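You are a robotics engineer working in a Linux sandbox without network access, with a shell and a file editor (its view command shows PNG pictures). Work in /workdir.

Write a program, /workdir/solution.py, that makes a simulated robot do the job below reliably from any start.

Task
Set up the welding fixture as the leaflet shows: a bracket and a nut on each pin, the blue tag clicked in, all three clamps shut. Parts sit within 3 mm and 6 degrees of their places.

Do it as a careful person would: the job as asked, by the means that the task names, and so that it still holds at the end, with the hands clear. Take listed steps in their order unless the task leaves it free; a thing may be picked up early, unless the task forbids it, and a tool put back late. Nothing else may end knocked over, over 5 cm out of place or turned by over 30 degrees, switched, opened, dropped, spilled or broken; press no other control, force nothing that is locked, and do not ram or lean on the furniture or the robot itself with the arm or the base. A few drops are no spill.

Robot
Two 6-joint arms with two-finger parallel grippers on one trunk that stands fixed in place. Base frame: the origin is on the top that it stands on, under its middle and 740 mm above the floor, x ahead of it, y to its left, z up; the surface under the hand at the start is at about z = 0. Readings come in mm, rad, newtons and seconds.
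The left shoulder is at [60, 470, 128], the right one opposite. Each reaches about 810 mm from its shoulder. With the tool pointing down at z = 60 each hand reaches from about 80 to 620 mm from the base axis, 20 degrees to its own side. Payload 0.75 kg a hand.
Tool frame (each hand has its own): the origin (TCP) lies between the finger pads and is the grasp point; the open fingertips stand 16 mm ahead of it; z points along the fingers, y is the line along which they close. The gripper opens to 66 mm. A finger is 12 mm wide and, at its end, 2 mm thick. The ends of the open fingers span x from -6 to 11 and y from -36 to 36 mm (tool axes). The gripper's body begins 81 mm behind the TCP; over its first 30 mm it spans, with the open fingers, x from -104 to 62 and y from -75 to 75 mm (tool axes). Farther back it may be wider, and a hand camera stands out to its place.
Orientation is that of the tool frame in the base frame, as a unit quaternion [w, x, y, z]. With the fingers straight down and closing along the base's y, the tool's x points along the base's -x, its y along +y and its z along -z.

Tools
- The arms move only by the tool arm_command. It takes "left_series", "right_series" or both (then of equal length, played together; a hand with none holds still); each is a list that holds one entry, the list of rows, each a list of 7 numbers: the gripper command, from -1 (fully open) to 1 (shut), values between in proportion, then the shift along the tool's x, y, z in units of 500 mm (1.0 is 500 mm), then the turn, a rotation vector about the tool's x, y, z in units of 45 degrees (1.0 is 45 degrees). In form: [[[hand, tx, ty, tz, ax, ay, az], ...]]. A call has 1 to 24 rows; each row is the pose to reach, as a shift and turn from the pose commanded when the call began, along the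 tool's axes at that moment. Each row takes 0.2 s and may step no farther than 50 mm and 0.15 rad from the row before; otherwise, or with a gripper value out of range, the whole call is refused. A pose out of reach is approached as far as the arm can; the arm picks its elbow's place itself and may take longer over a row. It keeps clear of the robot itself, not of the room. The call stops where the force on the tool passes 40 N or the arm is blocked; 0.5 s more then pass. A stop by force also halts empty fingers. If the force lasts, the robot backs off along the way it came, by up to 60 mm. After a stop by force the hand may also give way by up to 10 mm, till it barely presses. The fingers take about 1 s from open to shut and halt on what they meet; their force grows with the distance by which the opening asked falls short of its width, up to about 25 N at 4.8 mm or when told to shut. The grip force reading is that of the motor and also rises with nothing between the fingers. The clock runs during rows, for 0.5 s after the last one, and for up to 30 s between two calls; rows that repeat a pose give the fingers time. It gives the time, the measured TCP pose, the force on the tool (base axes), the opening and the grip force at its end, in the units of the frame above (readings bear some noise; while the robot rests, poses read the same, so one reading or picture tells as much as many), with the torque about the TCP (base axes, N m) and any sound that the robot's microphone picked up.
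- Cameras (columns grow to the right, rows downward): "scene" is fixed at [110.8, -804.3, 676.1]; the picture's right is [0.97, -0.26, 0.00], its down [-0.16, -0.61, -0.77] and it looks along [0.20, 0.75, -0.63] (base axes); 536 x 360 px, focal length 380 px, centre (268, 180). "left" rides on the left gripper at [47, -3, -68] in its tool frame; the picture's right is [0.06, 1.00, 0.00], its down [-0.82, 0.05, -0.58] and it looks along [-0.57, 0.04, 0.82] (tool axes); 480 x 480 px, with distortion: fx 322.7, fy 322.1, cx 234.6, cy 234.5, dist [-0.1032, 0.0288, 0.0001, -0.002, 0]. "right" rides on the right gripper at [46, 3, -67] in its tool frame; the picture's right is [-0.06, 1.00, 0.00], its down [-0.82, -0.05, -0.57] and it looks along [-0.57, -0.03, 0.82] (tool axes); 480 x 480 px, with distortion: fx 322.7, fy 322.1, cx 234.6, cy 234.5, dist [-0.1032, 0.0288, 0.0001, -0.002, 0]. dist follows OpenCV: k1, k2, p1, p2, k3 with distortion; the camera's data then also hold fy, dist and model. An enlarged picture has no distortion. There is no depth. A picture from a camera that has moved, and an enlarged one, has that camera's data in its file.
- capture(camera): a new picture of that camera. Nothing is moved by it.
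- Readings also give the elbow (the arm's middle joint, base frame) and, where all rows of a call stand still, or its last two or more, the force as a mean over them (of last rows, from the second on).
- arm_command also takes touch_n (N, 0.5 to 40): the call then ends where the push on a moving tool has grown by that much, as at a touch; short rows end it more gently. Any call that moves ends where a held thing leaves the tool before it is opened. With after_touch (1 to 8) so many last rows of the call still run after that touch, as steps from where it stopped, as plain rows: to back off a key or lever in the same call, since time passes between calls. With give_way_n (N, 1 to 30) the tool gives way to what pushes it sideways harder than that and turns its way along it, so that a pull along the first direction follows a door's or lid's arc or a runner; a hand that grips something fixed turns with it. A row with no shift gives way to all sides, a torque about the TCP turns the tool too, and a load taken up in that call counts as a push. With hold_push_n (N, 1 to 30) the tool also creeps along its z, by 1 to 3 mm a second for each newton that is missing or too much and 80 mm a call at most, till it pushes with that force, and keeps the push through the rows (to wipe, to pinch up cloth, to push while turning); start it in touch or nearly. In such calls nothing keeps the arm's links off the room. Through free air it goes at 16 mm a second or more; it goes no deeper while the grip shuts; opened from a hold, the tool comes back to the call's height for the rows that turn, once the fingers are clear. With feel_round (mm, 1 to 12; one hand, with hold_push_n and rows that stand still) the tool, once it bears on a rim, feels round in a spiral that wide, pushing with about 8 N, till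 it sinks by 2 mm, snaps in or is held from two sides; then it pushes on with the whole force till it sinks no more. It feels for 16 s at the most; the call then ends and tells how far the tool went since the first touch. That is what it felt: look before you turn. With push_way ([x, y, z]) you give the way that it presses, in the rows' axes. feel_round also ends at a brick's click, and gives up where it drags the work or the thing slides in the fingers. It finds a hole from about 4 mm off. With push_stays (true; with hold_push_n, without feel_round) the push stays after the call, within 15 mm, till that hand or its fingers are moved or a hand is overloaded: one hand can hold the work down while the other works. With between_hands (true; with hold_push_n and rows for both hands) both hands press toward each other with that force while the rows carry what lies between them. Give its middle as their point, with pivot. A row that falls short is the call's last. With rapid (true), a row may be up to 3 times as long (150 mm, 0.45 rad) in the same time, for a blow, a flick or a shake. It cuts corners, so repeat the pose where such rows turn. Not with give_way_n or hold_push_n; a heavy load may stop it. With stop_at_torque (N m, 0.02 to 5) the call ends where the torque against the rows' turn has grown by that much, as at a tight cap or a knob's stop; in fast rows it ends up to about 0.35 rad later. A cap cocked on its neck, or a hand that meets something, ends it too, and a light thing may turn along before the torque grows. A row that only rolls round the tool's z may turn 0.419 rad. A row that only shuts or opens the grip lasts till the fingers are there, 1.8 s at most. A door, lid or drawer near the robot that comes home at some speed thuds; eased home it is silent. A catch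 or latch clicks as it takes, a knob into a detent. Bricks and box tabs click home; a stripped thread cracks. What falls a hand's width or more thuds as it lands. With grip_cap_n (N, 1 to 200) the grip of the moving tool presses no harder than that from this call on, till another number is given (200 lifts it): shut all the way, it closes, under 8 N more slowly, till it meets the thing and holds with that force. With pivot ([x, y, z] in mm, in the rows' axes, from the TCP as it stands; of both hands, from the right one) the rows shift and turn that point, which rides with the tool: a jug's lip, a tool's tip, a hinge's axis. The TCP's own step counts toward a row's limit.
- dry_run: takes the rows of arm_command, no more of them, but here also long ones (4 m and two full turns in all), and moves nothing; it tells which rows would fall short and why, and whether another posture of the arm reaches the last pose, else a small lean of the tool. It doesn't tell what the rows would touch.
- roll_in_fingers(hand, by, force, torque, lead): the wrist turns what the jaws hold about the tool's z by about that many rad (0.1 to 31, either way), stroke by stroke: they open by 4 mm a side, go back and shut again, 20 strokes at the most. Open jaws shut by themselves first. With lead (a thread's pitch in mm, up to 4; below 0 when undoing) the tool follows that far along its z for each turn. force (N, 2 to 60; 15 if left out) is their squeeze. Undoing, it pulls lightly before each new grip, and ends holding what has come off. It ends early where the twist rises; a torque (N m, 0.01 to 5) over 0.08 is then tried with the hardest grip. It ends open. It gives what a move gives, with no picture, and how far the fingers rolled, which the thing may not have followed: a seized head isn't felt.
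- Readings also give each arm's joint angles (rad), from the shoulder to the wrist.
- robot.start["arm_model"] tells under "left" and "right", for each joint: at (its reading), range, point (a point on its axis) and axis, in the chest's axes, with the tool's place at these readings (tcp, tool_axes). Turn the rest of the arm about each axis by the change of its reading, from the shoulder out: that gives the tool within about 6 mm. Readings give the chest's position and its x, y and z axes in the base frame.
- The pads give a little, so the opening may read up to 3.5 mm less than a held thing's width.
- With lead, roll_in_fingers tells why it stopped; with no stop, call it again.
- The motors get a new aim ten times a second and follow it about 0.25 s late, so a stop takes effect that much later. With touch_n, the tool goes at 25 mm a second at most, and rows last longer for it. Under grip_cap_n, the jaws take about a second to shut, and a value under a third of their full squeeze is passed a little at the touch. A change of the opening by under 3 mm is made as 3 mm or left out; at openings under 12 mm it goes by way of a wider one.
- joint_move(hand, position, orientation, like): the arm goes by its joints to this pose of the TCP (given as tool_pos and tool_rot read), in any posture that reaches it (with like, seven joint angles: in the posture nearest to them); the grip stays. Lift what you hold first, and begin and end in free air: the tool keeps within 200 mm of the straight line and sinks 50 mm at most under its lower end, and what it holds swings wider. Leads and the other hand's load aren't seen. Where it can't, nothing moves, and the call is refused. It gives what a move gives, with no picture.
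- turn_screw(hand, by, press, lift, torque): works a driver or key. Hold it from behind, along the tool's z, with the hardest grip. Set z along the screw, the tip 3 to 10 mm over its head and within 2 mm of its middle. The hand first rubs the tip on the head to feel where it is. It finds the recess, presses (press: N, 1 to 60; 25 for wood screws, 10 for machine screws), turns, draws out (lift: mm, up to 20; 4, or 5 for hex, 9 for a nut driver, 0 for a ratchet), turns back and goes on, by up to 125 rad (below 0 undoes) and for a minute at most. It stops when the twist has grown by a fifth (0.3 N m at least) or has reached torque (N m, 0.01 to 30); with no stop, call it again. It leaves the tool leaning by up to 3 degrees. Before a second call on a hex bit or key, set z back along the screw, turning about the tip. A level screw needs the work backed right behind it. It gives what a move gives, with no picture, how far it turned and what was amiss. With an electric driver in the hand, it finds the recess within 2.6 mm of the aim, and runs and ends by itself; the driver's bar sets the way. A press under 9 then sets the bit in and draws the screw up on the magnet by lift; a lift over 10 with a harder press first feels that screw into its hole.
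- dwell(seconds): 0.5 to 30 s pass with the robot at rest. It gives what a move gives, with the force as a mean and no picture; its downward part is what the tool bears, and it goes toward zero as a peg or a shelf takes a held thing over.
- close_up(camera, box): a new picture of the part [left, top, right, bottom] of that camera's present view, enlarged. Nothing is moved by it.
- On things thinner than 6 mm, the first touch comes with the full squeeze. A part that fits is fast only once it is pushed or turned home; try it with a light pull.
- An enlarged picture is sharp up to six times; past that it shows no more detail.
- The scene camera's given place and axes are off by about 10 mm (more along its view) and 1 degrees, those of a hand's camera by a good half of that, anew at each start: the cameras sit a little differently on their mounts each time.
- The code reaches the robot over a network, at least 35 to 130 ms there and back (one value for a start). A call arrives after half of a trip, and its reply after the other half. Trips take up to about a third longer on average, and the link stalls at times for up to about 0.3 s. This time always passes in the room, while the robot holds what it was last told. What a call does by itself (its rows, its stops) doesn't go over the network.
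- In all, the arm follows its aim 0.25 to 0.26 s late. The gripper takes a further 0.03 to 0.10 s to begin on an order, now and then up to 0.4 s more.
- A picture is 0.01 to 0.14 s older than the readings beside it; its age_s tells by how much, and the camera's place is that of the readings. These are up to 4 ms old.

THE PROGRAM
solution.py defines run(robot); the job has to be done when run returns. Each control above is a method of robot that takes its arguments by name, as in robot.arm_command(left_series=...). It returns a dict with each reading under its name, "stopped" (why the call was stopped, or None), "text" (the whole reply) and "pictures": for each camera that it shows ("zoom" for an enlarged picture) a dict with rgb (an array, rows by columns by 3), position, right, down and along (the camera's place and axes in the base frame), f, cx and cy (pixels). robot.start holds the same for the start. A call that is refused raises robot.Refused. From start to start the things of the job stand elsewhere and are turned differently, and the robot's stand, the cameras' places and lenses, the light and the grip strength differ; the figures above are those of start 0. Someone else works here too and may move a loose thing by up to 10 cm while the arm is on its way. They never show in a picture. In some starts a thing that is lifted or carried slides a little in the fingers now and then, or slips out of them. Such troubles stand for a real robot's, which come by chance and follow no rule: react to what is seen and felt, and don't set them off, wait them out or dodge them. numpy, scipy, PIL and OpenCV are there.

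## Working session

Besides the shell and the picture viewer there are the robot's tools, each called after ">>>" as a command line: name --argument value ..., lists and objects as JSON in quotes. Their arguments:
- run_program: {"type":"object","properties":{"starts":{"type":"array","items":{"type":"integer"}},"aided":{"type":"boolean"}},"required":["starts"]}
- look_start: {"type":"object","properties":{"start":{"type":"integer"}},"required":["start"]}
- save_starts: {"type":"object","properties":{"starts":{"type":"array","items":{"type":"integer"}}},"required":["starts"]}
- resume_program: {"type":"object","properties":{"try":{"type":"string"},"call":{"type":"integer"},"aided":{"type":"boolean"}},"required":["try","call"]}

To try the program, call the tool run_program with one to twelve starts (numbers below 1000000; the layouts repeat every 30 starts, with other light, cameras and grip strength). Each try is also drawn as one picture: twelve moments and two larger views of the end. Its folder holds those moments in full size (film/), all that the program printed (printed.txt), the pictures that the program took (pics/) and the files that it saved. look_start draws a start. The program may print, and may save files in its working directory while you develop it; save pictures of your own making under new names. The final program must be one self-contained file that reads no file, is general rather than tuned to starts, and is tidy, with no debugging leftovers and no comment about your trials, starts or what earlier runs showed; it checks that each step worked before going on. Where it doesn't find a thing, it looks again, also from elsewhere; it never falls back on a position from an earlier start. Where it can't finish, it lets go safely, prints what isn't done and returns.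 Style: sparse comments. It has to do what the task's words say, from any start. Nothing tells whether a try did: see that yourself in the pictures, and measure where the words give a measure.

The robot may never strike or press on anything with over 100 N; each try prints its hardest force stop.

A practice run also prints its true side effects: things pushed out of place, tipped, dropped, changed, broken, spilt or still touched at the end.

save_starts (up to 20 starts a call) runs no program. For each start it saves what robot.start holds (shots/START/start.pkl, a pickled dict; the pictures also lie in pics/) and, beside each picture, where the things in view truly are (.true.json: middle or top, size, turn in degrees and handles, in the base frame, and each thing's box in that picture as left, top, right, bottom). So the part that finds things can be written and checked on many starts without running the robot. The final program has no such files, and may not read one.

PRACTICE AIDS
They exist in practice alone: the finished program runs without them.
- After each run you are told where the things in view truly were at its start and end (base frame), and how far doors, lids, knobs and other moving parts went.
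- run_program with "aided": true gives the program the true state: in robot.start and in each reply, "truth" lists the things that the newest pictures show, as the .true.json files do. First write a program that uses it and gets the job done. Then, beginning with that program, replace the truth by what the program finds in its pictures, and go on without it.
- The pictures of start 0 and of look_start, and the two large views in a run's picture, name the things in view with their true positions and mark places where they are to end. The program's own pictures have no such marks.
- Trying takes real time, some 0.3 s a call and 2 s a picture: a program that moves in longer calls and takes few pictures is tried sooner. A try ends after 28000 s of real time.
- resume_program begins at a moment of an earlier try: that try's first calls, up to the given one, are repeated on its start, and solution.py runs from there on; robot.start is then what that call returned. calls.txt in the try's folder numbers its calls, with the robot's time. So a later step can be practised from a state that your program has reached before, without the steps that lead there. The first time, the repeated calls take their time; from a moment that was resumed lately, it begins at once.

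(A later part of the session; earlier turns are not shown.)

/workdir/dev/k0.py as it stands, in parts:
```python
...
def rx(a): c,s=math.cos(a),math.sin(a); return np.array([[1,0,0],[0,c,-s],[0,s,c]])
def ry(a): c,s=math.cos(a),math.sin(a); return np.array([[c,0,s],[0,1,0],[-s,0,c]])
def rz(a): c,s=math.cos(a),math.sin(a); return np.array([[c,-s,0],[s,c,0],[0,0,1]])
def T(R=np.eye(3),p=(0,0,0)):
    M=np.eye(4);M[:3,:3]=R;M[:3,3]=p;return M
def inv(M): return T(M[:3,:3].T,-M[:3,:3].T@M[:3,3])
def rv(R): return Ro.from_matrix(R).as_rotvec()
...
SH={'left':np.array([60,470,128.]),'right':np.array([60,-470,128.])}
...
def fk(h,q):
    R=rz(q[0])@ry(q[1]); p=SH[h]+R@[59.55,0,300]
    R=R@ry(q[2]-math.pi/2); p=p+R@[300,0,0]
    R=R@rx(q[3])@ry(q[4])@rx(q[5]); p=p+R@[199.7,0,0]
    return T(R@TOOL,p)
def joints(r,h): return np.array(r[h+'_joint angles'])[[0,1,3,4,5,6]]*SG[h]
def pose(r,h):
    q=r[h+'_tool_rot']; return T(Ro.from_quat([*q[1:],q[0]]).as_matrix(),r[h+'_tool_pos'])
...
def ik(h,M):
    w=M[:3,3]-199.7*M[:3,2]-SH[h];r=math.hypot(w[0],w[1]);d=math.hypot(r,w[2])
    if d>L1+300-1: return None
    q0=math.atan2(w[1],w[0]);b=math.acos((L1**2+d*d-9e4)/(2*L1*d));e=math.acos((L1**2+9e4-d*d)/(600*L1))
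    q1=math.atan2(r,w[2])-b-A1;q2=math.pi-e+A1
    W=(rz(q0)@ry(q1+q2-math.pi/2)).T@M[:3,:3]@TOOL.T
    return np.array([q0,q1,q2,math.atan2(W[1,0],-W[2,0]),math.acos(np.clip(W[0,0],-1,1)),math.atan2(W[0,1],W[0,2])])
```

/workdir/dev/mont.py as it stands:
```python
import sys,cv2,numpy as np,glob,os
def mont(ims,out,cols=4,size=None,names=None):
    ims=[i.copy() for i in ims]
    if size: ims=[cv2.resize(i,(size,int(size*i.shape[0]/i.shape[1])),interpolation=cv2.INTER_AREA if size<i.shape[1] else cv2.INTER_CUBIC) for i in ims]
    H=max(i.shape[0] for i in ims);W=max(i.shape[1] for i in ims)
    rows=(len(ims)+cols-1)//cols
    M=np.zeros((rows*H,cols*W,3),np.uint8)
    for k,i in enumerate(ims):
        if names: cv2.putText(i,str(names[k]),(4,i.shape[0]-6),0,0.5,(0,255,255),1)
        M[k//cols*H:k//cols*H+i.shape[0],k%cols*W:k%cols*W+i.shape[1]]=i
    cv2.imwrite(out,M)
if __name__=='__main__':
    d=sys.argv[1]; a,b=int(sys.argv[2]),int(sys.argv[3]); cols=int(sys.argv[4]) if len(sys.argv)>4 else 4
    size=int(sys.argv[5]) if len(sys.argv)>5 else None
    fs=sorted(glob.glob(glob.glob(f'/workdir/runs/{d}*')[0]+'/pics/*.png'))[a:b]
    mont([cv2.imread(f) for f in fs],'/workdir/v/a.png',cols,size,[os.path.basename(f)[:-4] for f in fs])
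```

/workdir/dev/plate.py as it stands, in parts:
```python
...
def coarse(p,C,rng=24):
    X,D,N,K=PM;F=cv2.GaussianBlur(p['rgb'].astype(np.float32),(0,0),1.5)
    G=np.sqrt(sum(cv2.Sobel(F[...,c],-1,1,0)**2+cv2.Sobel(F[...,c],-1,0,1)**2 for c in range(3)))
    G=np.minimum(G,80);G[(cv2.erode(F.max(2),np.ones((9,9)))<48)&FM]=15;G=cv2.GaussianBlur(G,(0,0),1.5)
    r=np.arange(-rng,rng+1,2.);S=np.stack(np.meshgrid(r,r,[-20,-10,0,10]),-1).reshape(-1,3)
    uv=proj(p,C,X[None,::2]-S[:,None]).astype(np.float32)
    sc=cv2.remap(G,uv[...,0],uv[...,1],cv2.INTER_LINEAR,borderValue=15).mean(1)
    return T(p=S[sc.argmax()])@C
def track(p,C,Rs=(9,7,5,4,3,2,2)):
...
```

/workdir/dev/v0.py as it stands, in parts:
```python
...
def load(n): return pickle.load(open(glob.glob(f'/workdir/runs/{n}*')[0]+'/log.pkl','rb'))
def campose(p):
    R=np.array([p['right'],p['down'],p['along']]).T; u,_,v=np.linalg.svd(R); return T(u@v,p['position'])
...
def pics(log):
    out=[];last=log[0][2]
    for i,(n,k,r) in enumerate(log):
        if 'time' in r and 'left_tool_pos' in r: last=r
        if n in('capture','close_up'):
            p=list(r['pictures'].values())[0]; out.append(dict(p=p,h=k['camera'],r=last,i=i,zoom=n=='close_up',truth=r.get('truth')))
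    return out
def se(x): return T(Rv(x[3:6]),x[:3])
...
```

>>> run_program --starts '[27,6,21,23,14,28]'

```text
start 27: the program ran to its end; ended at 144 s after 102 calls; force stops 0; side effects: none; picture: runs/007_start27/film.png
truly, at the start (base frame, mm): copper electrode middle [497.0, -169.0, 15.0], turned -23.0 degrees; black locating pin middle [210.0, -275.0, 31.0], turned -106.0 degrees; white rest block middle [450.0, -333.0, 21.0], turned -4.0 degrees; bracket blank middle [107.0, 247.0, 17.0], turned 123.0 degrees; copper electrode middle [126.0, -161.0, 15.0], turned 119.0 degrees; white rest block middle [219.0, -522.0, 21.0], turned -106.0 degrees; bracket blank middle [332.0, 325.0, 17.0], turned -65.0 degrees; copper electrode middle [59.0, -260.0, 15.0], turned -59.0 degrees; white rest block middle [403.0, -467.0, 21.0], turned 47.0 degrees; bracket blank middle [510.0, 292.0, 17.0], turned 166.0 degrees; blue data tag middle [504.0, 84.0, 13.0], turned -132.0 degrees; pin and nut holder middle [273.0, -274.0, 13.0], turned -106.0 degrees; right red clamp middle [454.0, -100.0, 79.0], turned to 90.0 degrees (shut 0.0, open 90.0); middle red clamp middle [454.0, 0.0, 79.0], turned to 90.0 degrees (shut 0.0, open 90.0); left red clamp middle [454.0, 100.0, 79.0], turned to 90.0 degrees (shut 0.0, open 90.0); leaflet middle [643.0, 11.0, 133.0], turned -91.0 degrees
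truly, at the end (base frame, mm): copper electrode middle [497.0, -169.0, 15.0], turned -23.0 degrees; black locating pin middle [210.0, -275.0, 31.0], turned -106.0 degrees; white rest block middle [450.0, -333.0, 21.0], turned -4.0 degrees; bracket blank middle [107.0, 247.0, 17.0], turned 123.0 degrees; weld nut middle [220.0, -241.0, 24.0], turned -106.0 degrees; copper electrode middle [126.0, -161.0, 15.0], turned 119.0 degrees; black locating pin middle [268.0, -291.0, 31.0], turned -106.0 degrees; white rest block middle [219.0, -522.0, 21.0], turned -106.0 degrees; bracket blank middle [332.0, 325.0, 17.0], turned -65.0 degrees; weld nut middle [278.0, -257.0, 24.0], turned -106.0 degrees; copper electrode middle [59.0, -260.0, 15.0], turned -59.0 degrees; black locating pin middle [326.0, -308.0, 31.0], turned -106.0 degrees; white rest block middle [403.0, -467.0, 21.0], turned 47.0 degrees; bracket blank middle [510.0, 292.0, 17.0], turned 166.0 degrees; weld nut middle [335.0, -273.0, 24.0], turned -106.0 degrees; blue data tag middle [504.0, 84.0, 13.0], turned -132.0 degrees
truly, parts that move: right red clamp turns from 0 (shut) to 90 (open) degrees: 90 at the start, 90 to 90 on the way, 90 at the end; middle red clamp turns from 0 (shut) to 90 (open) degrees: 90 at the start, 90 to 90 on the way, 90 at the end; left red clamp turns from 0 (shut) to 90 (open) degrees: 90 at the start, 90 to 90 on the way, 90 at the end
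(np.float32(1.1757189), np.int64(276), np.int64(-6), np.float64(-0.03490658503988659))

start 6: the program ran to its end; ended at 132 s after 102 calls; force stops 3, the hardest at 42 N; side effects: none; picture: runs/007_start6/film.png
truly, at the start (base frame, mm): copper electrode middle [417.0, -314.0, 15.0], turned -112.0 degrees; white rest block middle [517.0, -199.0, 21.0], turned -20.0 degrees; bracket blank middle [185.0, 345.0, 17.0], turned 12.0 degrees; weld nut middle [193.0, -165.0, 24.0], turned -98.0 degrees; copper electrode middle [277.0, -473.0, 15.0], turned -159.0 degrees; black locating pin middle [248.0, -209.0, 31.0], turned -98.0 degrees; white rest block middle [47.0, -173.0, 21.0], turned -82.0 degrees; bracket blank middle [388.0, 481.0, 17.0], turned -135.0 degrees; weld nut middle [253.0, -173.0, 24.0], turned -98.0 degrees; copper electrode middle [324.0, -351.0, 15.0], turned 28.0 degrees; black locating pin middle [307.0, -217.0, 31.0], turned -98.0 degrees; white rest block middle [405.0, -220.0, 21.0], turned 117.0 degrees; bracket blank middle [444.0, 205.0, 17.0], turned 84.0 degrees; weld nut middle [312.0, -182.0, 24.0], turned -98.0 degrees; blue data tag middle [407.0, -150.0, 13.0], turned 83.0 degrees; middle red clamp middle [404.0, 50.0, 79.0], turned to 90.0 degrees (shut 0.0, open 90.0)
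truly, at the end (base frame, mm): copper electrode middle [417.0, -314.0, 15.0], turned -112.0 degrees; black locating pin middle [188.0, -201.0, 31.0], turned -98.0 degrees; white rest block middle [517.0, -199.0, 21.0], turned -20.0 degrees; bracket blank middle [185.0, 345.0, 17.0], turned 12.0 degrees; weld nut middle [193.0, -165.0, 24.0], turned -98.0 degrees; copper electrode middle [277.0, -473.0, 15.0], turned -159.0 degrees; black locating pin middle [248.0, -209.0, 31.0], turned -98.0 degrees; white rest block middle [47.0, -173.0, 21.0], turned -82.0 degrees; bracket blank middle [388.0, 481.0, 17.0], turned -135.0 degrees; weld nut middle [253.0, -173.0, 24.0], turned -98.0 degrees; copper electrode middle [324.0, -351.0, 15.0], turned 28.0 degrees; black locating pin middle [307.0, -217.0, 31.0], turned -98.0 degrees; white rest block middle [405.0, -220.0, 21.0], turned 117.0 degrees; bracket blank middle [444.0, 205.0, 17.0], turned 84.0 degrees; weld nut middle [312.0, -182.0, 24.0], turned -98.0 degrees; blue data tag middle [407.0, -150.0, 13.0], turned 83.0 degrees
truly, parts that move: middle red clamp turns from 0 (shut) to 90 (open) degrees: 90 at the start, 55.6 to 90 on the way, 74.1 at the end; left red clamp turns from 0 (shut) to 90 (open) degrees: 90 at the start, 90 to 90 on the way, 90 at the end
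(np.float32(1.0795343), np.int64(256), np.int64(46), np.float64(0.03490658503988659))
STOP stopped in row 3 (left hand): the force on the tool passed its limit at 40 N (the readings are from after the stop); the commanded pose is now the measured one
STOP stopped in row 14 (left hand): the arm was blocked (hand on something outside); the commanded pose is now the measured one
STOP stopped in row 3 (left hand): the force on the tool passed its limit at 40 N (the readings are from after the stop); the commanded pose is now the measured one
STOP stopped in row 11 (right hand): the force on the tool passed its limit at 42 N (the readings are from after the stop) (hand on the other arm); the commanded pose is now the measured one

start 21: the program ran to its end; ended at 156 s after 102 calls; force stops 0; side effects: none; picture: runs/007_start21/film.png
truly, at the start (base frame, mm): copper electrode middle [407.0, -254.0, 15.0], turned -99.0 degrees; black locating pin middle [212.0, -319.0, 31.0], turned -79.0 degrees; white rest block middle [340.0, -488.0, 21.0], turned 141.0 degrees; bracket blank middle [51.0, 316.0, 17.0], turned 44.0 degrees; copper electrode middle [325.0, -393.0, 15.0], turned 46.0 degrees; white rest block middle [59.0, -230.0, 21.0], turned -80.0 degrees; bracket blank middle [228.0, 239.0, 17.0], turned -102.0 degrees; copper electrode middle [194.0, -393.0, 15.0], turned 82.0 degrees; white rest block middle [424.0, -350.0, 21.0], turned 44.0 degrees; bracket blank middle [453.0, 249.0, 17.0], turned 118.0 degrees; pin and nut holder middle [267.0, -289.0, 13.0], turned -79.0 degrees; right red clamp middle [404.0, -150.0, 79.0], turned to 90.0 degrees (shut 0.0, open 90.0); leaflet middle [597.0, -104.0, 133.0], turned -89.0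 degrees; middle red clamp middle [404.0, -50.0, 79.0], turned to 90.0 degrees (shut 0.0, open 90.0); left red clamp middle [404.0, 50.0, 79.0], turned to 90.0 degrees (shut 0.0, open 90.0)
truly, at the end (base frame, mm): copper electrode middle [407.0, -254.0, 15.0], turned -99.0 degrees; black locating pin middle [212.0, -319.0, 31.0], turned -79.0 degrees; white rest block middle [340.0, -488.0, 21.0], turned 141.0 degrees; bracket blank middle [51.0, 316.0, 17.0], turned 44.0 degrees; weld nut middle [205.0, -284.0, 24.0], turned -79.0 degrees; copper electrode middle [325.0, -393.0, 15.0], turned 46.0 degrees; black locating pin middle [270.0, -307.0, 31.0], turned -79.0 degrees; white rest block middle [59.0, -230.0, 21.0], turned -80.0 degrees; bracket blank middle [228.0, 239.0, 17.0], turned -102.0 degrees; weld nut middle [263.0, -272.0, 24.0], turned -79.0 degrees; copper electrode middle [194.0, -393.0, 15.0], turned 82.0 degrees; black locating pin middle [329.0, -295.0, 31.0], turned -79.0 degrees; white rest block middle [424.0, -350.0, 21.0], turned 44.0 degrees; bracket blank middle [453.0, 249.0, 17.0], turned 118.0 degrees; weld nut middle [322.0, -260.0, 24.0], turned -79.0 degrees; blue data tag middle [415.0, -169.0, 13.0], turned 68.0 degrees
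truly, parts that move: right red clamp turns from 0 (shut) to 90 (open) degrees: 90 at the start, 90 to 90 on the way, 90 at the end; middle red clamp turns from 0 (shut) to 90 (open) degrees: 90 at the start, 90 to 90 on the way, 90 at the end; left red clamp turns from 0 (shut) to 90 (open) degrees: 90 at the start, 90 to 90 on the way, 90 at the end
(np.float32(0.9491144), np.int64(232), np.int64(-42), np.float64(-0.06981317007977318))

start 23: the program ran to its end; ended at 146 s after 102 calls; force stops 0; side effects: none; picture: runs/007_start23/film.png
truly, at the start (base frame, mm): copper electrode middle [172.0, -385.0, 15.0], turned -90.0 degrees; white rest block middle [42.0, -326.0, 21.0], turned -139.0 degrees; bracket blank middle [194.0, 298.0, 17.0], turned 115.0 degrees; copper electrode middle [370.0, -88.0, 15.0], turned 102.0 degrees; black locating pin middle [299.0, -259.0, 31.0], turned -80.0 degrees; white rest block middle [230.0, -526.0, 21.0], turned 85.0 degrees; bracket blank middle [0.0, 186.0, 17.0], turned -139.0 degrees; copper electrode middle [-23.0, -111.0, 15.0], turned 37.0 degrees; white rest block middle [276.0, -338.0, 21.0], turned 10.0 degrees; bracket blank middle [439.0, 355.0, 17.0], turned 44.0 degrees; blue data tag middle [377.0, -359.0, 13.0], turned 71.0 degrees; pin and nut holder middle [296.0, -241.0, 13.0], turned -80.0 degrees; right red clamp middle [354.0, -100.0, 79.0], turned to 90.0 degrees (shut 0.0, open 90.0); left red clamp middle [354.0, 100.0, 79.0], turned to 90.0 degrees (shut 0.0, open 90.0); leaflet middle [525.0, -86.0, 133.0], turned -87.0 degrees
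truly, at the end (base frame, mm): copper electrode middle [172.0, -385.0, 15.0], turned -90.0 degrees; black locating pin middle [240.0, -269.0, 31.0], turned -80.0 degrees; white rest block middle [42.0, -326.0, 21.0], turned -139.0 degrees; bracket blank middle [194.0, 298.0, 17.0], turned 115.0 degrees; weld nut middle [234.0, -234.0, 24.0], turned -80.0 degrees; copper electrode middle [370.0, -88.0, 15.0], turned 102.0 degrees; black locating pin middle [299.0, -259.0, 31.0], turned -80.0 degrees; white rest block middle [230.0, -526.0, 21.0], turned 85.0 degrees; bracket blank middle [0.0, 186.0, 17.0], turned -139.0 degrees; weld nut middle [293.0, -224.0, 24.0], turned -80.0 degrees; copper electrode middle [-23.0, -111.0, 15.0], turned 37.0 degrees; black locating pin middle [358.0, -249.0, 31.0], turned -80.0 degrees; white rest block middle [276.0, -338.0, 21.0], turned 10.0 degrees; bracket blank middle [439.0, 355.0, 17.0], turned 44.0 degrees; weld nut middle [352.0, -213.0, 24.0], turned -80.0 degrees; blue data tag middle [377.0, -359.0, 13.0], turned 71.0 degrees
truly, parts that move: right red clamp turns from 0 (shut) to 90 (open) degrees: 90 at the start, 90 to 90 on the way, 90 at the end; left red clamp turns from 0 (shut) to 90 (open) degrees: 90 at the start, 90 to 90 on the way, 90 at the end; middle red clamp turns from 0 (shut) to 90 (open) degrees: 90 at the start, 90 to 90 on the way, 90 at the end
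(np.float32(1.0190727), np.int64(180), np.int64(6), np.float64(0.0))

start 14: the program ran to its end; ended at 143 s after 102 calls; force stops 0; side effects: none; picture: runs/007_start14/film.png
truly, at the start (base frame, mm): copper electrode middle [206.0, -283.0, 15.0], turned 72.0 degrees; black locating pin middle [307.0, -245.0, 31.0], turned -105.0 degrees; white rest block middle [507.0, -359.0, 21.0], turned 91.0 degrees; bracket blank middle [181.0, 266.0, 17.0], turned -48.0 degrees; weld nut middle [316.0, -210.0, 24.0], turned -105.0 degrees; copper electrode middle [505.0, -188.0, 15.0], turned -15.0 degrees; black locating pin middle [365.0, -261.0, 31.0], turned -105.0 degrees; white rest block middle [381.0, -360.0, 21.0], turned -61.0 degrees; bracket blank middle [360.0, 301.0, 17.0], turned -77.0 degrees; weld nut middle [374.0, -226.0, 24.0], turned -105.0 degrees; black locating pin middle [423.0, -276.0, 31.0], turned -105.0 degrees; white rest block middle [108.0, -98.0, 21.0], turned 76.0 degrees; bracket blank middle [486.0, 200.0, 17.0], turned 88.0 degrees; weld nut middle [432.0, -242.0, 24.0], turned -105.0 degrees; blue data tag middle [624.0, -211.0, 13.0], turned -51.0 degrees; middle red clamp middle [454.0, 0.0, 79.0], turned to 90.0 degrees (shut 0.0, open 90.0)
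truly, at the end (base frame, mm): copper electrode middle [206.0, -283.0, 15.0], turned 72.0 degrees; black locating pin middle [307.0, -245.0, 31.0], turned -105.0 degrees; white rest block middle [507.0, -359.0, 21.0], turned 91.0 degrees; bracket blank middle [181.0, 266.0, 17.0], turned -48.0 degrees; weld nut middle [316.0, -210.0, 24.0], turned -105.0 degrees; copper electrode middle [505.0, -188.0, 15.0], turned -15.0 degrees; black locating pin middle [365.0, -261.0, 31.0], turned -105.0 degrees; white rest block middle [381.0, -360.0, 21.0], turned -61.0 degrees; bracket blank middle [360.0, 301.0, 17.0], turned -77.0 degrees; weld nut middle [374.0, -226.0, 24.0], turned -105.0 degrees; copper electrode middle [207.0, -473.0, 15.0], turned -1.0 degrees; black locating pin middle [423.0, -276.0, 31.0], turned -105.0 degrees; white rest block middle [108.0, -98.0, 21.0], turned 76.0 degrees; bracket blank middle [486.0, 200.0, 17.0], turned 88.0 degrees; weld nut middle [432.0, -242.0, 24.0], turned -105.0 degrees; blue data tag middle [624.0, -211.0, 13.0], turned -51.0 degrees
truly, parts that move: middle red clamp turns from 0 (shut) to 90 (open) degrees: 90 at the start, 90 to 90 on the way, 90 at the end; left red clamp turns from 0 (shut) to 90 (open) degrees: 90 at the start, 90 to 90 on the way, 90 at the end; right red clamp turns from 0 (shut) to 90 (open) degrees: 90 at the start, 90 to 90 on the way, 90 at the end
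(np.float32(1.1623881), np.int64(300), np.int64(-2), np.float64(0.0))

start 28: the program ran to its end; ended at 133 s after 102 calls; force stops 0; side effects: none; picture: runs/007_start28/film.png
truly, at the start (base frame, mm): copper electrode middle [499.0, -195.0, 15.0], turned -14.0 degrees; white rest block middle [369.0, -272.0, 21.0], turned 96.0 degrees; bracket blank middle [319.0, 373.0, 17.0], turned -123.0 degrees; copper electrode middle [99.0, 11.0, 15.0], turned -70.0 degrees; white rest block middle [441.0, -120.0, 21.0], turned 12.0 degrees; bracket blank middle [90.0, 262.0, 17.0], turned 86.0 degrees; copper electrode middle [369.0, -141.0, 15.0], turned -88.0 degrees; black locating pin middle [298.0, -142.0, 31.0], turned -88.0 degrees; white rest block middle [164.0, -344.0, 21.0], turned -67.0 degrees; bracket blank middle [592.0, 351.0, 17.0], turned 12.0 degrees; weld nut middle [297.0, -106.0, 24.0], turned -88.0 degrees; blue data tag middle [435.0, -220.0, 13.0], turned -51.0 degrees; middle red clamp middle [454.0, 100.0, 79.0], turned to 90.0 degrees (shut 0.0, open 90.0); right red clamp middle [454.0, 0.0, 79.0], turned to 90.0 degrees (shut 0.0, open 90.0); left red clamp middle [454.0, 200.0, 79.0], turned to 90.0 degrees (shut 0.0, open 90.0); pin and nut holder middle [238.0, -125.0, 13.0], turned -88.0 degrees
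truly, at the end (base frame, mm): copper electrode middle [499.0, -195.0, 15.0], turned -14.0 degrees; black locating pin middle [179.0, -145.0, 31.0], turned -88.0 degrees; white rest block middle [369.0, -272.0, 21.0], turned 96.0 degrees; bracket blank middle [319.0, 373.0, 17.0], turned -123.0 degrees; weld nut middle [178.0, -109.0, 24.0], turned -88.0 degrees; copper electrode middle [99.0, 11.0, 15.0], turned -70.0 degrees; black locating pin middle [239.0, -143.0, 31.0], turned -88.0 degrees; white rest block middle [441.0, -120.0, 21.0], turned 12.0 degrees; bracket blank middle [90.0, 262.0, 17.0], turned 86.0 degrees; weld nut middle [237.0, -107.0, 24.0], turned -88.0 degrees; copper electrode middle [369.0, -141.0, 15.0], turned -88.0 degrees; black locating pin middle [298.0, -142.0, 31.0], turned -88.0 degrees; white rest block middle [164.0, -344.0, 21.0], turned -67.0 degrees; bracket blank middle [592.0, 351.0, 17.0], turned 12.0 degrees; weld nut middle [297.0, -106.0, 24.0], turned -88.0 degrees; blue data tag middle [435.0, -220.0, 13.0], turned -51.0 degrees
truly, parts that move: middle red clamp turns from 0 (shut) to 90 (open) degrees: 90 at the start, 90 to 90 on the way, 90 at the end; right red clamp turns from 0 (shut) to 90 (open) degrees: 90 at the start, 90 to 90 on the way, 90 at the end; left red clamp turns from 0 (shut) to 90 (open) degrees: 90 at the start, 90 to 90 on the way, 90 at the end
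(np.float32(0.9606829), np.int64(272), np.int64(110), np.float64(0.0))
```

```bash
cd /workdir/dev; cat > cal1.py <<'E'
from plate import *
TR={27:(427,0),6:(377,50),21:(377,-50),23:(327,0),14:(427,0),28:(427,100)}
out=[]
for st,(px,py) in TR.items():
    log=load(f'007_start{st}');O=T(p=(px-137,py,0));P=pics(log);ims=[]
    for h in['left','right']:
        corr=np.eye(4)
        for k,q in enumerate([q for q in P if q['h']==h]):
            p=q['p'];C0=campose(p)
            C,H,m,n=track(p,coarse(p,inv(O)@C0,30))
            E=O@C@inv(C0)
            cov=np.linalg.inv(H)*.3**2
            prev=[l for l in log[:q['i']] if l[0]=='arm_command' and h+'_series' in l[1]]
            out.append(dict(st=st,h=h,C=O@C,C0=C0,H=H,m=m,n=n,q=joints(q['r'],h),tool=pose(q['r'],h),qprev=joints(prev[-2][2],h),i=q['i']))
            if st in(27,21):print(st,h,k,n,round(m,2),(O@C-C0)[:3,3],np.degrees(rv(E[:3,:3])),np.sqrt(np.diag(cov))[:3])
pickle.dump(out,open('cal1.pkl','wb'))
print(np.percentile([o['m'] for o in out],[10,50,80,90,95]))
E
time python3 cal1.py | cut -c1-110 | awk 'NR<=46 || NR>92'
```

```text
27 left 0 216 0.08 [-9.73 -3.97  2.96] [ 1.69 -2.19  1.93] [0.63 0.55 0.14]
27 left 1 201 0.07 [-9.31  0.66  0.3 ] [ 2.07 -1.42  0.18] [0.26 0.2  0.1 ]
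27 left 2 186 0.07 [-6.18  4.57  4.68] [ 1.38 -2.28  0.7 ] [0.32 0.2  0.15]
27 left 3 219 0.11 [-7.58 -3.96  2.47] [ 0.86 -2.48  0.68] [0.27 0.22 0.1 ]
27 left 4 292 0.11 [-3.48 -8.26  1.33] [ 1.13 -2.69  1.69] [0.29 0.27 0.09]
27 left 5 202 0.07 [-5.14  5.61  3.95] [ 1.32 -1.99  1.29] [0.34 0.31 0.16]
27 left 6 180 0.09 [-7.71  5.88  0.02] [ 2.26 -1.19 -0.15] [0.25 0.16 0.08]
27 left 7 230 0.09 [-4.96 -7.22  0.71] [ 1.34 -2.85  0.79] [0.22 0.19 0.07]
27 left 8 177 0.09 [-5.32  5.31  1.84] [ 1.47 -1.7   0.13] [0.21 0.16 0.09]
27 left 9 211 0.11 [-7.21  1.13  1.98] [ 1.09 -2.17  0.17] [0.21 0.22 0.11]
27 left 10 186 0.07 [-8.96  0.11  1.68] [ 1.82 -1.83  0.03] [0.19 0.15 0.07]
27 left 11 236 0.09 [-7.62  1.78  2.33] [ 1.56 -2.03  1.  ] [0.35 0.28 0.12]
27 left 12 175 0.05 [-8.93 -1.86  2.02] [ 2.52 -1.78 -0.1 ] [0.21 0.21 0.09]
27 left 13 196 0.1 [-2.71  5.18  4.37] [ 1.31 -1.87  0.53] [0.22 0.32 0.11]
27 left 14 224 0.09 [-7.89 -2.25  1.44] [ 1.61 -2.17  0.32] [0.23 0.23 0.08]
27 left 15 175 0.11 [-7.02 -8.37 -0.22] [ 2.36 -2.64  0.97] [0.33 0.27 0.08]
27 left 16 165 0.07 [-4.92  5.14  0.81] [ 2.09 -1.19  0.09] [0.37 0.21 0.09]
27 left 17 138 0.11 [-6.57 -6.35  1.17] [ 1.61 -2.36  0.51] [0.23 0.2  0.08]
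27 left 18 248 0.13 [-4.59 -9.28 -0.21] [ 2.35 -2.14  1.33] [0.29 0.32 0.08]
27 left 19 164 0.13 [-6.73 -7.03  0.81] [ 1.87 -2.36  0.76] [0.22 0.24 0.07]
27 left 20 152 0.08 [-9.28 -1.74  1.8 ] [ 1.36 -2.13  0.56] [0.22 0.18 0.08]
27 left 21 115 0.33 [-6.97 -2.76  4.72] [ 0.52 -1.89 -0.14] [0.34 0.26 0.11]
27 left 22 163 0.18 [-8.69  2.15  2.76] [ 2.24 -1.63  0.09] [0.32 0.22 0.12]
27 right 0 289 0.09 [ -9.8    5.5  -14.12] [ 0.37 -3.06 -0.83] [0.39 0.48 0.09]
27 right 1 273 0.13 [ -7.55   6.1  -13.53] [ 0.28 -3.04 -0.01] [0.21 0.2  0.06]
27 right 2 219 0.12 [-10.91   1.74 -14.54] [-0.28 -3.15  0.03] [0.12 0.15 0.05]
27 right 3 283 0.14 [ -7.67   7.31 -12.76] [ 0.21 -3.05 -0.21] [0.24 0.3  0.09]
27 right 4 213 0.17 [ -6.07   4.45 -13.02] [ 0.65 -2.96  0.4 ] [0.22 0.18 0.1 ]
27 right 5 140 0.14 [ -8.89   3.44 -14.11] [ 0.26 -2.95  0.08] [0.15 0.17 0.08]
27 right 6 237 0.15 [ -9.95   4.99 -14.28] [ 0.2  -3.02 -0.36] [0.22 0.22 0.06]
27 right 7 243 0.12 [ -9.35   6.31 -13.82] [-0.07 -3.   -0.5 ] [0.31 0.41 0.1 ]
27 right 8 214 0.24 [ -7.28   9.49 -10.59] [-0.04 -3.13 -0.6 ] [0.48 0.3  0.14]
27 right 9 141 0.09 [ -7.75   2.32 -12.97] [ 0.23 -3.    0.41] [0.25 0.2  0.09]
27 right 10 243 0.12 [ -5.66   4.95 -12.45] [ 0.36 -3.21  0.44] [0.17 0.16 0.04]
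27 right 11 207 0.12 [ -9.36   4.45 -13.64] [ 0.31 -3.18 -0.41] [0.26 0.21 0.08]
27 right 12 151 0.11 [-10.9    5.15 -15.05] [-0.14 -3.15 -0.39] [0.19 0.19 0.07]
27 right 13 115 0.08 [-12.54   7.46 -15.27] [-0.27 -2.99 -0.49] [0.28 0.16 0.1 ]
27 right 14 234 0.15 [ -6.65   5.79 -11.51] [ 0.22 -3.23  0.13] [0.24 0.13 0.07]
27 right 15 219 0.12 [ -8.53   4.6  -12.93] [ 0.12 -2.84 -0.03] [0.17 0.21 0.06]
27 right 16 160 0.11 [ -5.94   7.83 -12.92] [ 0.45 -2.92  0.27] [0.23 0.22 0.1 ]
27 right 17 287 0.19 [ -7.3    2.58 -12.94] [ 1.08 -3.07  0.65] [0.24 0.18 0.07]
27 right 18 211 0.19 [-10.79   7.01 -12.52] [-0.   -3.08 -1.02] [0.4  0.27 0.13]
27 right 19 209 0.13 [-6.63  8.26 -9.74] [ 0.47 -3.03  0.06] [0.3  0.24 0.14]
27 right 20 131 0.11 [ -7.31   0.87 -11.04] [ 0.9  -2.25  0.23] [0.34 0.23 0.14]
27 right 21 250 0.13 [ -8.05   7.49 -10.72] [-0.11 -3.35 -0.33] [0.4  0.19 0.13]
27 right 22 126 0.08 [-11.51   3.86 -14.73] [-0.21 -3.01 -0.28] [0.23 0.17 0.1 ]
[0.07 0.12 0.16 0.19 0.28]
real	0m30.543s
user	0m28.735s
sys	0m2.079s
```

```bash
cd /workdir/dev; cat >> k0.py <<'E'
MASS=[(1,.79,(20.7,0,226)),(2,.32,(106,0,0)),(3,.41,(251,7,0)),(4,.115,(47,0,10)),(5,.25,(109,0,4)),(5,.42,(94,0,34)),(5,.17,(140,0,0))]
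def frames(h,q):
    R0=rz(q[0]);R1=R0@ry(q[1]);p1=SH[h];p2=p1+R1@[59.55,0,300];R2=R1@ry(q[2]-math.pi/2);R3=R2@rx(q[3]);p4=p2+R2@[300,0,0];R4=R3@ry(q[4]);R5=R4@rx(q[5])
    return [R0,R1,R2,R3,R4,R5],np.array([p1,p1,p2,p2,p4,p4]),np.array([R0[:,2],R1[:,1],R2[:,1],R3[:,0],R4[:,1],R5[:,0]])
def gravity(h,q):
    R,p,a=frames(h,q);tau=np.zeros(6)
    for j,m,c in MASS:
        x=p[j]+R[j]@c;d=x-p[:j+1];tau[:j+1]+=9.81e-3*m*(a[:j+1,1]*d[:,0]-a[:j+1,0]*d[:,1])
    return tau
def jac(h,q):
    R,p,a=frames(h,q);x=p[5]+R[5]@[199.7,0,0];return np.vstack([np.cross(a,x-p).T,a.T])
E
cat > cal2.py <<'E'
from v0 import *
from scipy.optimize import least_squares
D=[o for o in pickle.load(open('cal1.pkl','rb')) if o['m']<.22 and o['n']>110]
for o in D:
    o['mount']=inv(o['tool'])@o['C0']
MO={h:None for h in SH}
for h in SH:
    ms=[o['mount'] for o in D if o['h']==h];MO[h]=T(Ro.from_matrix([m[:3,:3] for m in ms]).mean().as_matrix(),np.mean([m[:3,3] for m in ms],0));print(h,MO[h].round(4).tolist(),np.std([m[:3,3] for m in ms],0), rv(MO[h][:3,:3]).round(5).tolist())
G={}
for o in D:
    G.setdefault((o['st'],o['h']),[]).append(o)
for k,os in G.items():
    mo=T(MO[k[1]][:3,:3],np.mean([o['mount'][:3,3] for o in os],0))
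    for o in os:
        o['mo']=mo;o['qf']=ik(o['h'],o['C0']@inv(mo));o['tau']=gravity(o['h'],o['qf']);o['dir']=np.sign(o['q']-o['qprev'])
        o['W']=np.linalg.cholesky(np.linalg.inv(np.linalg.inv(o['H'])*.3**2+np.diag([.2**2]*3+[.0008**2]*3))).T
    print(k,len(os),mo[:3,3],np.std([o['mount'][:3,3] for o in os],0),np.std([o['qf']-o['q'] for o in os],0)*1000)
print(np.percentile([o['tau'] for o in D],[5,50,95],axis=0))
def resid(os,x,terms):
    out=[]
    for o in os:
        q=o['qf']+x[:6]*.01;k=15
        for t in terms:
            q=q+x[k:k+6]*.01*{'c':o['tau'],'b':np.tanh(o['tau']/.03),'d':o['dir'],'s':o['qf']-[0,0,1.5,0,1.5,0]}[t];k+=6
        M=T(p=x[12:15])@fk(o['h'],q)@se(x[6:12]*[1,1,1,.01,.01,.01])@o['mo'];E=inv(o['C'])@M
        out.append(np.r_[E[:3,3],rv(E[:3,:3])])
    return np.array(out)
import sys
if __name__=='__main__':
  for terms in sys.argv[1:]:
    terms=terms.strip('-');print('terms',terms)
    for k,os in G.items():
        sg=np.r_[[3]*6,[5]*3,[1]*3,[5]*3,[1]*6*len(terms)]
        f=lambda x:np.r_[np.concatenate([o['W']@e for o,e in zip(os,resid(os,x,terms))]),x/sg]
        r=least_squares(f,0*sg,loss='soft_l1',max_nfev=12);e=resid(os,r.x,terms)
        np.set_printoptions(precision=1)
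        print(k[0],k[1][0],'cost',round(r.cost/len(os),1),'rms',e[:,:3].std(0),np.degrees(e[:,3:].std(0))*10,'off',r.x[:6],'cam',r.x[6:12],'base',r.x[12:15],(r.x[15:]*10).round().astype(int))
E
time python3 cal2.py - c cb
```

```text
left [[0.06, -0.8165, -0.5742, 46.969], [0.9982, 0.0492, 0.0344, -2.9034], [0.0002, -0.5752, 0.818, -68.4673], [0.0, 0.0, 0.0, 1.0]] [0.31 0.33 0.17] [-0.49021, -0.46191, 1.45927]
right [[-0.0593, -0.8169, -0.5737, 47.0227], [0.9982, -0.0484, -0.0342, 2.892], [0.0002, -0.5747, 0.8184, -68.4816], [0.0, 0.0, 0.0, 1.0]] [0.56 0.54 0.19] [-0.46865, -0.49757, 1.57398]
(27, 'left') 22 [ 46.87  -2.99 -68.43] [0.27 0.32 0.15] [0.67 1.1  1.38 0.71 0.78 0.65]
(27, 'right') 22 [ 47.51   3.15 -68.52] [0.38 0.4  0.19] [0.9  1.34 2.21 0.82 0.97 0.87]
(6, 'left') 13 [ 46.76  -2.63 -68.55] [0.26 0.31 0.2 ] [0.91 0.84 1.2  0.63 0.99 0.84]Traceback (most recent call last):
  File "/workdir/dev/cal2.py", line 15, in <module>
    o['mo']=mo;o['qf']=ik(o['h'],o['C0']@inv(mo));o['tau']=gravity(o['h'],o['qf']);o['dir']=np.sign(o['q']-o['qprev'])
                                                           ~~~~~~~^^^^^^^^^^^^^^^^
  File "/workdir/dev/k0.py", line 67, in gravity
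    R,p,a=frames(h,q);tau=np.zeros(6)
          ~~~~~~^^^^^
  File "/workdir/dev/k0.py", line 64, in frames
    R0=rz(q[0]);R1=R0@ry(q[1]);p1=SH[h];p2=p1+R1@[59.55,0,300];R2=R1@ry(q[2]-math.pi/2);R3=R2@rx(q[3]);p4=p2+R2@[300,0,0];R4=R3@ry(q[4]);R5=R4@rx(q[5])
          ~^^^
TypeError: 'NoneType' object is not subscriptable

real	0m0.683s
user	0m0.703s
sys	0m0.082s
```

```bash
cd /workdir/dev; sed -i "s/if o\['m'\]<.22 and o\['n'\]>110\]/if o['m']<.22 and o['n']>110 and o['q'][2]>.45]/; s/o\['mo'\]=mo;/mo=MO[k[1]];o['mo']=mo;/" cal2.py; time python3 cal2.py - c cb | tail -n +15
```

```text
[[ 0.    4.61  3.95 -0.31 -0.09 -0.03]
 [ 0.    7.43  4.25  0.01  0.13 -0.  ]
 [ 0.    9.27  4.54  0.34  0.42  0.03]]
terms 
27 l cost 4.4 rms [0.5 0.8 0.4] [1.2 0.7 0.7] off [-1.8 -0.3  0.5  5.   0.8 -1.4] cam [ 2.7 -5.  -1.2 -0.1 -0.5 -1.3] base [-0.7 -2.   1.5] []
27 r cost 7.5 rms [1.3 1.1 0.6] [1.9 2.1 1.4] off [ 0.5  0.3  0.8 -4.2 -3.7  0.3] cam [-0.2 -2.2 11.1  0.4 -0.4  0. ] base [-14.5   3.7   3.2] []
6 l cost 23.9 rms [2.2 2.9 6.5] [11.8  4.1  1.8] off [ 0.5 -1.   0.8 -3.3  1.1  2.5] cam [-7.5  3.7  4.6 -0.5 -0.1  2.3] base [-0.8  1.6 -1.6] []
6 r cost 7.6 rms [1.3 1.8 1. ] [3.3 1.9 1. ] off [-0.9 -0.1 -0.2  3.7  1.5 -2.7] cam [-3.7  6.3  1.8  0.2  0.3 -1.8] base [-1.7 -0.5  0.6] []
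21 l cost 8.5 rms [3.4 2.1 0.7] [3.4 5.7 1.5] off [-0.4 -0.7  0.3 -0.6 -0.4 -3. ] cam [-3.1  1.1 -0.3  0.2  0.4 -3. ] base [-1.2  0.2  0.2] []
21 r cost 18.9 rms [2.7 3.4 1.3] [6.1 3.3 3.5] off [ 2.  -1.8  0.4  1.3 -4.9  3. ] cam [-0.9  3.1 -1.   0.   0.1  2.8] base [-4.  -1.2 -0.3] []
23 l cost 4.7 rms [0.7 0.6 0.6] [0.9 1.1 0.8] off [-1.2  0.6  0.3  3.9  0.6 -1.2] cam [-5.7 -3.6  6.4  0.1 -0.9 -0.9] base [-2.9 -1.1 -0.1] []
23 r cost 6.1 rms [1.9 3.3 0.4] [5.9 3.3 1.8] off [-0.4 -0.3  0.7  1.2  2.2  5.5] cam [ 4.1  1.9 -2.  -0.1  0.5  0.7] base [ 0.4 -0.8  3. ] []
14 l cost 4.9 rms [0.7 0.5 0.6] [1.  1.4 0.8] off [ 0.5  0.3 -0.3 -2.   1.6  0.7] cam [-0.9 -2.3 -0.5  0.   0.7  0.1] base [-2.3  2.4  3.3] []
14 r cost 5.1 rms [0.8 1.2 0.6] [1.2 1.  1. ] off [ 0.1 -0.7  0.5 -0.2  0.7 -1.1] cam [ 2.5 -0.4 -8.9 -0.4  0.6 -0.1] base [-3.  -0.2  2.1] []
28 l cost 35.8 rms [2.5 5.2 2.6] [9.2 5.6 2.8] off [-1.6 -2.3 -0.2 -1.4 -1.7 -3.8] cam [ 2.   1.3 -0.4  0.1  0.4 -3.7] base [-1.7  0.3 -0.1] []
28 r cost 5.3 rms [0.8 0.9 0.4] [1.4 1.  1. ] off [ 2.2 -0.2  0.6 -6.3  0.2  0.7] cam [-1.5 -1.9  2.8 -0.   0.   0.6] base [-2.1  1.5  0.1] []
terms c
27 l cost 4.8 rms [0.6 0.8 0.4] [1.1 0.7 0.7] off [-1.7  0.1  0.3  5.   0.9 -1.4] cam [ 2.6 -5.2 -1.  -0.2 -0.5 -1.3] base [-0.8 -2.1  1.4] [0 0 0 2 4 0]
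27 r cost 31.0 rms [2.4 1.9 1.2] [3.  4.8 3.9] off [ 3.   1.   0.4 -4.  -3.5  1.5] cam [ 0.8 -1.1  2.2  0.2 -2.1  1.5] base [-1.1 -0.3 -1.4] [ 0 -1  3 -3 -9  0]
6 l cost 37.4 rms [3.7 4.2 6.1] [12.   4.6  2.2] off [ 0.5  0.5  0.2 -3.2  0.7  2.3] cam [-3.7  0.7  1.2 -0.7 -0.2  2.2] base [ 0.2  0.1 -0.4] [  0   0   0 -10  -2  -1]
6 r cost 26.1 rms [2.  3.5 1.2] [3.8 3.  2. ] off [-0.2  0.1  0.   2.8  1.2 -1.9] cam [-0.7  1.3 -0.1 -0.1  1.1 -1.8] base [0.4 0.  0.2] [ 0  1 -3  2 -2  0]
21 l cost 5.8 rms [3.3 2.  0.4] [3.2 5.5 1.3] off [ 0.4 -0.2  1.6 -0.7 -1.3 -4. ] cam [-3.5  1.6  0.   0.3  0.4 -1. ] base [-6.2 -0.2  3.4] [ 0  0 -2 -1  6 -1]
21 r cost 20.9 rms [2.9 3.4 1.2] [6.1 3.3 3.6] off [ 2.3 -2.1 -0.   1.2 -4.6  3. ] cam [-0.5  2.2 -0.4 -0.3 -0.   2.9] base [-3.2 -0.6 -0.5] [ 0  1  0 14  4  1]
23 l cost 11.3 rms [1.6 1.  0.8] [1.1 2.2 1.8] off [-1.6  1.5  0.3  3.9 -0.2 -1.3] cam [-4.8 -3.1  1.7  0.1 -1.  -1.2] base [-1.2 -0.9 -0.8] [  0   0   1 -14 -10  -1]
23 r cost 6.7 rms [1.8 3.3 0.4] [5.9 3.3 1.8] off [-0.5 -0.3 -0.1  1.2  2.5  3.2] cam [ 4.3  1.9 -2.  -0.1  0.6  3. ] base [ 0.1 -0.3  1.8] [ 0  0  1 -3 -2  2]
14 l cost 4.6 rms [0.7 0.6 0.6] [1.1 1.3 0.8] off [ 0.6  0.6  0.3 -2.1  1.7  0.6] cam [-0.8 -2.2 -1.2 -0.   0.7  0.2] base [-2.8  2.6  2. ] [ 0  0 -2 -7  4 -3]
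14 r cost 9.3 rms [1.  1.4 1. ] [1.4 1.3 1.2] off [ 0.3 -0.6 -0.4 -0.1  1.1 -0.5] cam [ 2.5 -0.2 -6.2 -0.4  0.4 -0.4] base [-1.2  0.6  3.5] [ 0 -1  3 12  3  4]
28 l cost 42.4 rms [2.5 5.4 2.6] [9.6 5.4 2.9] off [-1.3 -1.6 -0.  -1.5 -1.7 -3.8] cam [ 1.6  0.9  0.  -0.   0.5 -3.8] base [-1.6  0.4 -0.3] [ 0 -1  0  6  0  0]
28 r cost 4.5 rms [0.7 1.  0.3] [1.4 1.  0.9] off [ 1.8  0.1  0.2 -6.3 -0.1  0.8] cam [-1.7 -2.3  4.9 -0.1  0.   0.1] base [-4.9  1.5  3.2] [ 0  0  1  1  0 -1]
terms cb
27 l cost 8.5 rms [1.3 1.2 0.4] [1.3 1.4 1. ] off [-2.  -0.2  0.   5.   0.7 -1.5] cam [ 1.3 -3.8 -0.6 -0.2 -0.4 -1.4] base [-0.9 -1.   0.8] [ 0  0  1  2 -1  0  0 -2  0  0  4  0]
27 r cost 24.4 rms [3.3 2.3 1.3] [2.9 5.1 4.2] off [ 2.7  0.7  0.2 -3.6 -3.6  1.3] cam [ 0.7 -1.1  2.   0.2 -1.4  1.3] base [-1.3 -0.5 -1.5] [ 0  0  2 -2 -4  0  0  7  2  2  0  0]
6 l cost 29.4 rms [2.8 3.8 6.2] [11.9  3.8  1.5] off [ 0.8 -0.   0.3 -3.3  0.3  2.6] cam [-5.1  1.8  2.1 -0.3 -0.2  2.5] base [-0.5  0.7 -0.8] [ 0  0  0  1 -6  0  0 -1  3 -2  3 -4]
6 r cost 16.2 rms [2.2 2.6 1.2] [3.6 1.7 1.2] off [-0.8  0.5 -0.   3.2  1.7 -2.2] cam [-0.9  3.3  0.1 -0.2  0.6 -2.1] base [0.3 0.1 0.1] [ 0 -1 -2  5 -1  0  0  4  0  1 -3 -2]
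21 l cost 6.5 rms [3.4 2.  0.5] [3.3 5.6 1.4] off [-0.2 -0.5  0.6 -0.6 -1.2 -3. ] cam [-3.6  1.5 -1.2  0.2  0.4 -2.7] base [-3.2 -0.1  1.1] [ 0  0  0 -3  1  0  0 -4  5  0  1  0]
21 r cost 34.8 rms [4.7 3.4 1.3] [5.9 6.5 6.3] off [ 2.1 -0.2 -0.1  1.9 -1.9  2.9] cam [ 0.4  1.   0.3 -0.5 -1.   2.9] base [-1.2  0.3 -0.4] [ 0  0 -4  0  1  0  0 -2 -1  7 -6  0]
23 l cost 28.7 rms [3.1 1.2 1.2] [5.2 3.4 3.1] off [-1.   1.   0.   3.  -0.5 -0.9] cam [-1.7 -1.1  0.5  0.1 -0.7 -0.9] base [-0.4 -0.6 -0.3] [ 0  0  1 -2 -1  0  0  9  0 -8 -2  0]
23 r cost 5.9 rms [1.8 3.3 0.3] [5.8 3.2 1.8] off [-0.5 -0.4 -0.5  1.1  2.4  7. ] cam [ 4.1  1.8 -2.2 -0.1  0.6 -0.8] base [-0.2 -0.6  1.7] [ 0  0  2 -3 -5  0  0 -1 -1  0  1  1]
14 l cost 5.0 rms [0.7 0.6 0.6] [1.  1.3 0.9] off [ 0.4 -0.3  0.4 -2.   1.7  0.3] cam [-0.8 -2.2 -1.3  0.   0.7  0.3] base [-1.1  1.1  1. ] [ 0  0 -1  2  3  0  0 -2  3 -1  0 -1]
14 r cost 6.5 rms [0.9 1.3 0.7] [1.5 1.1 0.9] off [ 0.3 -0.8  0.1 -0.2  0.9 -0.6] cam [ 2.5 -0.4 -7.1 -0.5  0.6 -0.4] base [-1.9  0.   3.5] [ 0  0  1 10  0  0  0 -6  2 -1 -2  1]
28 l cost 32.0 rms [2.8 4.2 2.2] [8.7 5.7 3.3] off [-2.3 -1.4 -0.2 -1.1 -2.3 -4.3] cam [ 3.   4.3 -1.7  0.3  0.5 -4.2] base [-2.4  0.6  0.5] [  0   1   1  11   4   0   0 -13  -2   1  -3  -6]
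28 r cost 10.3 rms [1.1 1.1 0.6] [2.9 1.4 1.3] off [ 2.7  0.2  0.1 -6.9  0.   0.9] cam [-1.  -0.9  0.6 -0.4  0.2  0.9] base [-0.5  0.5 -0.2] [ 0  0  1 -2 -2  0  0  1  1 -1  0  0]
real	0m16.894s
user	0m16.914s
sys	0m0.067s
```

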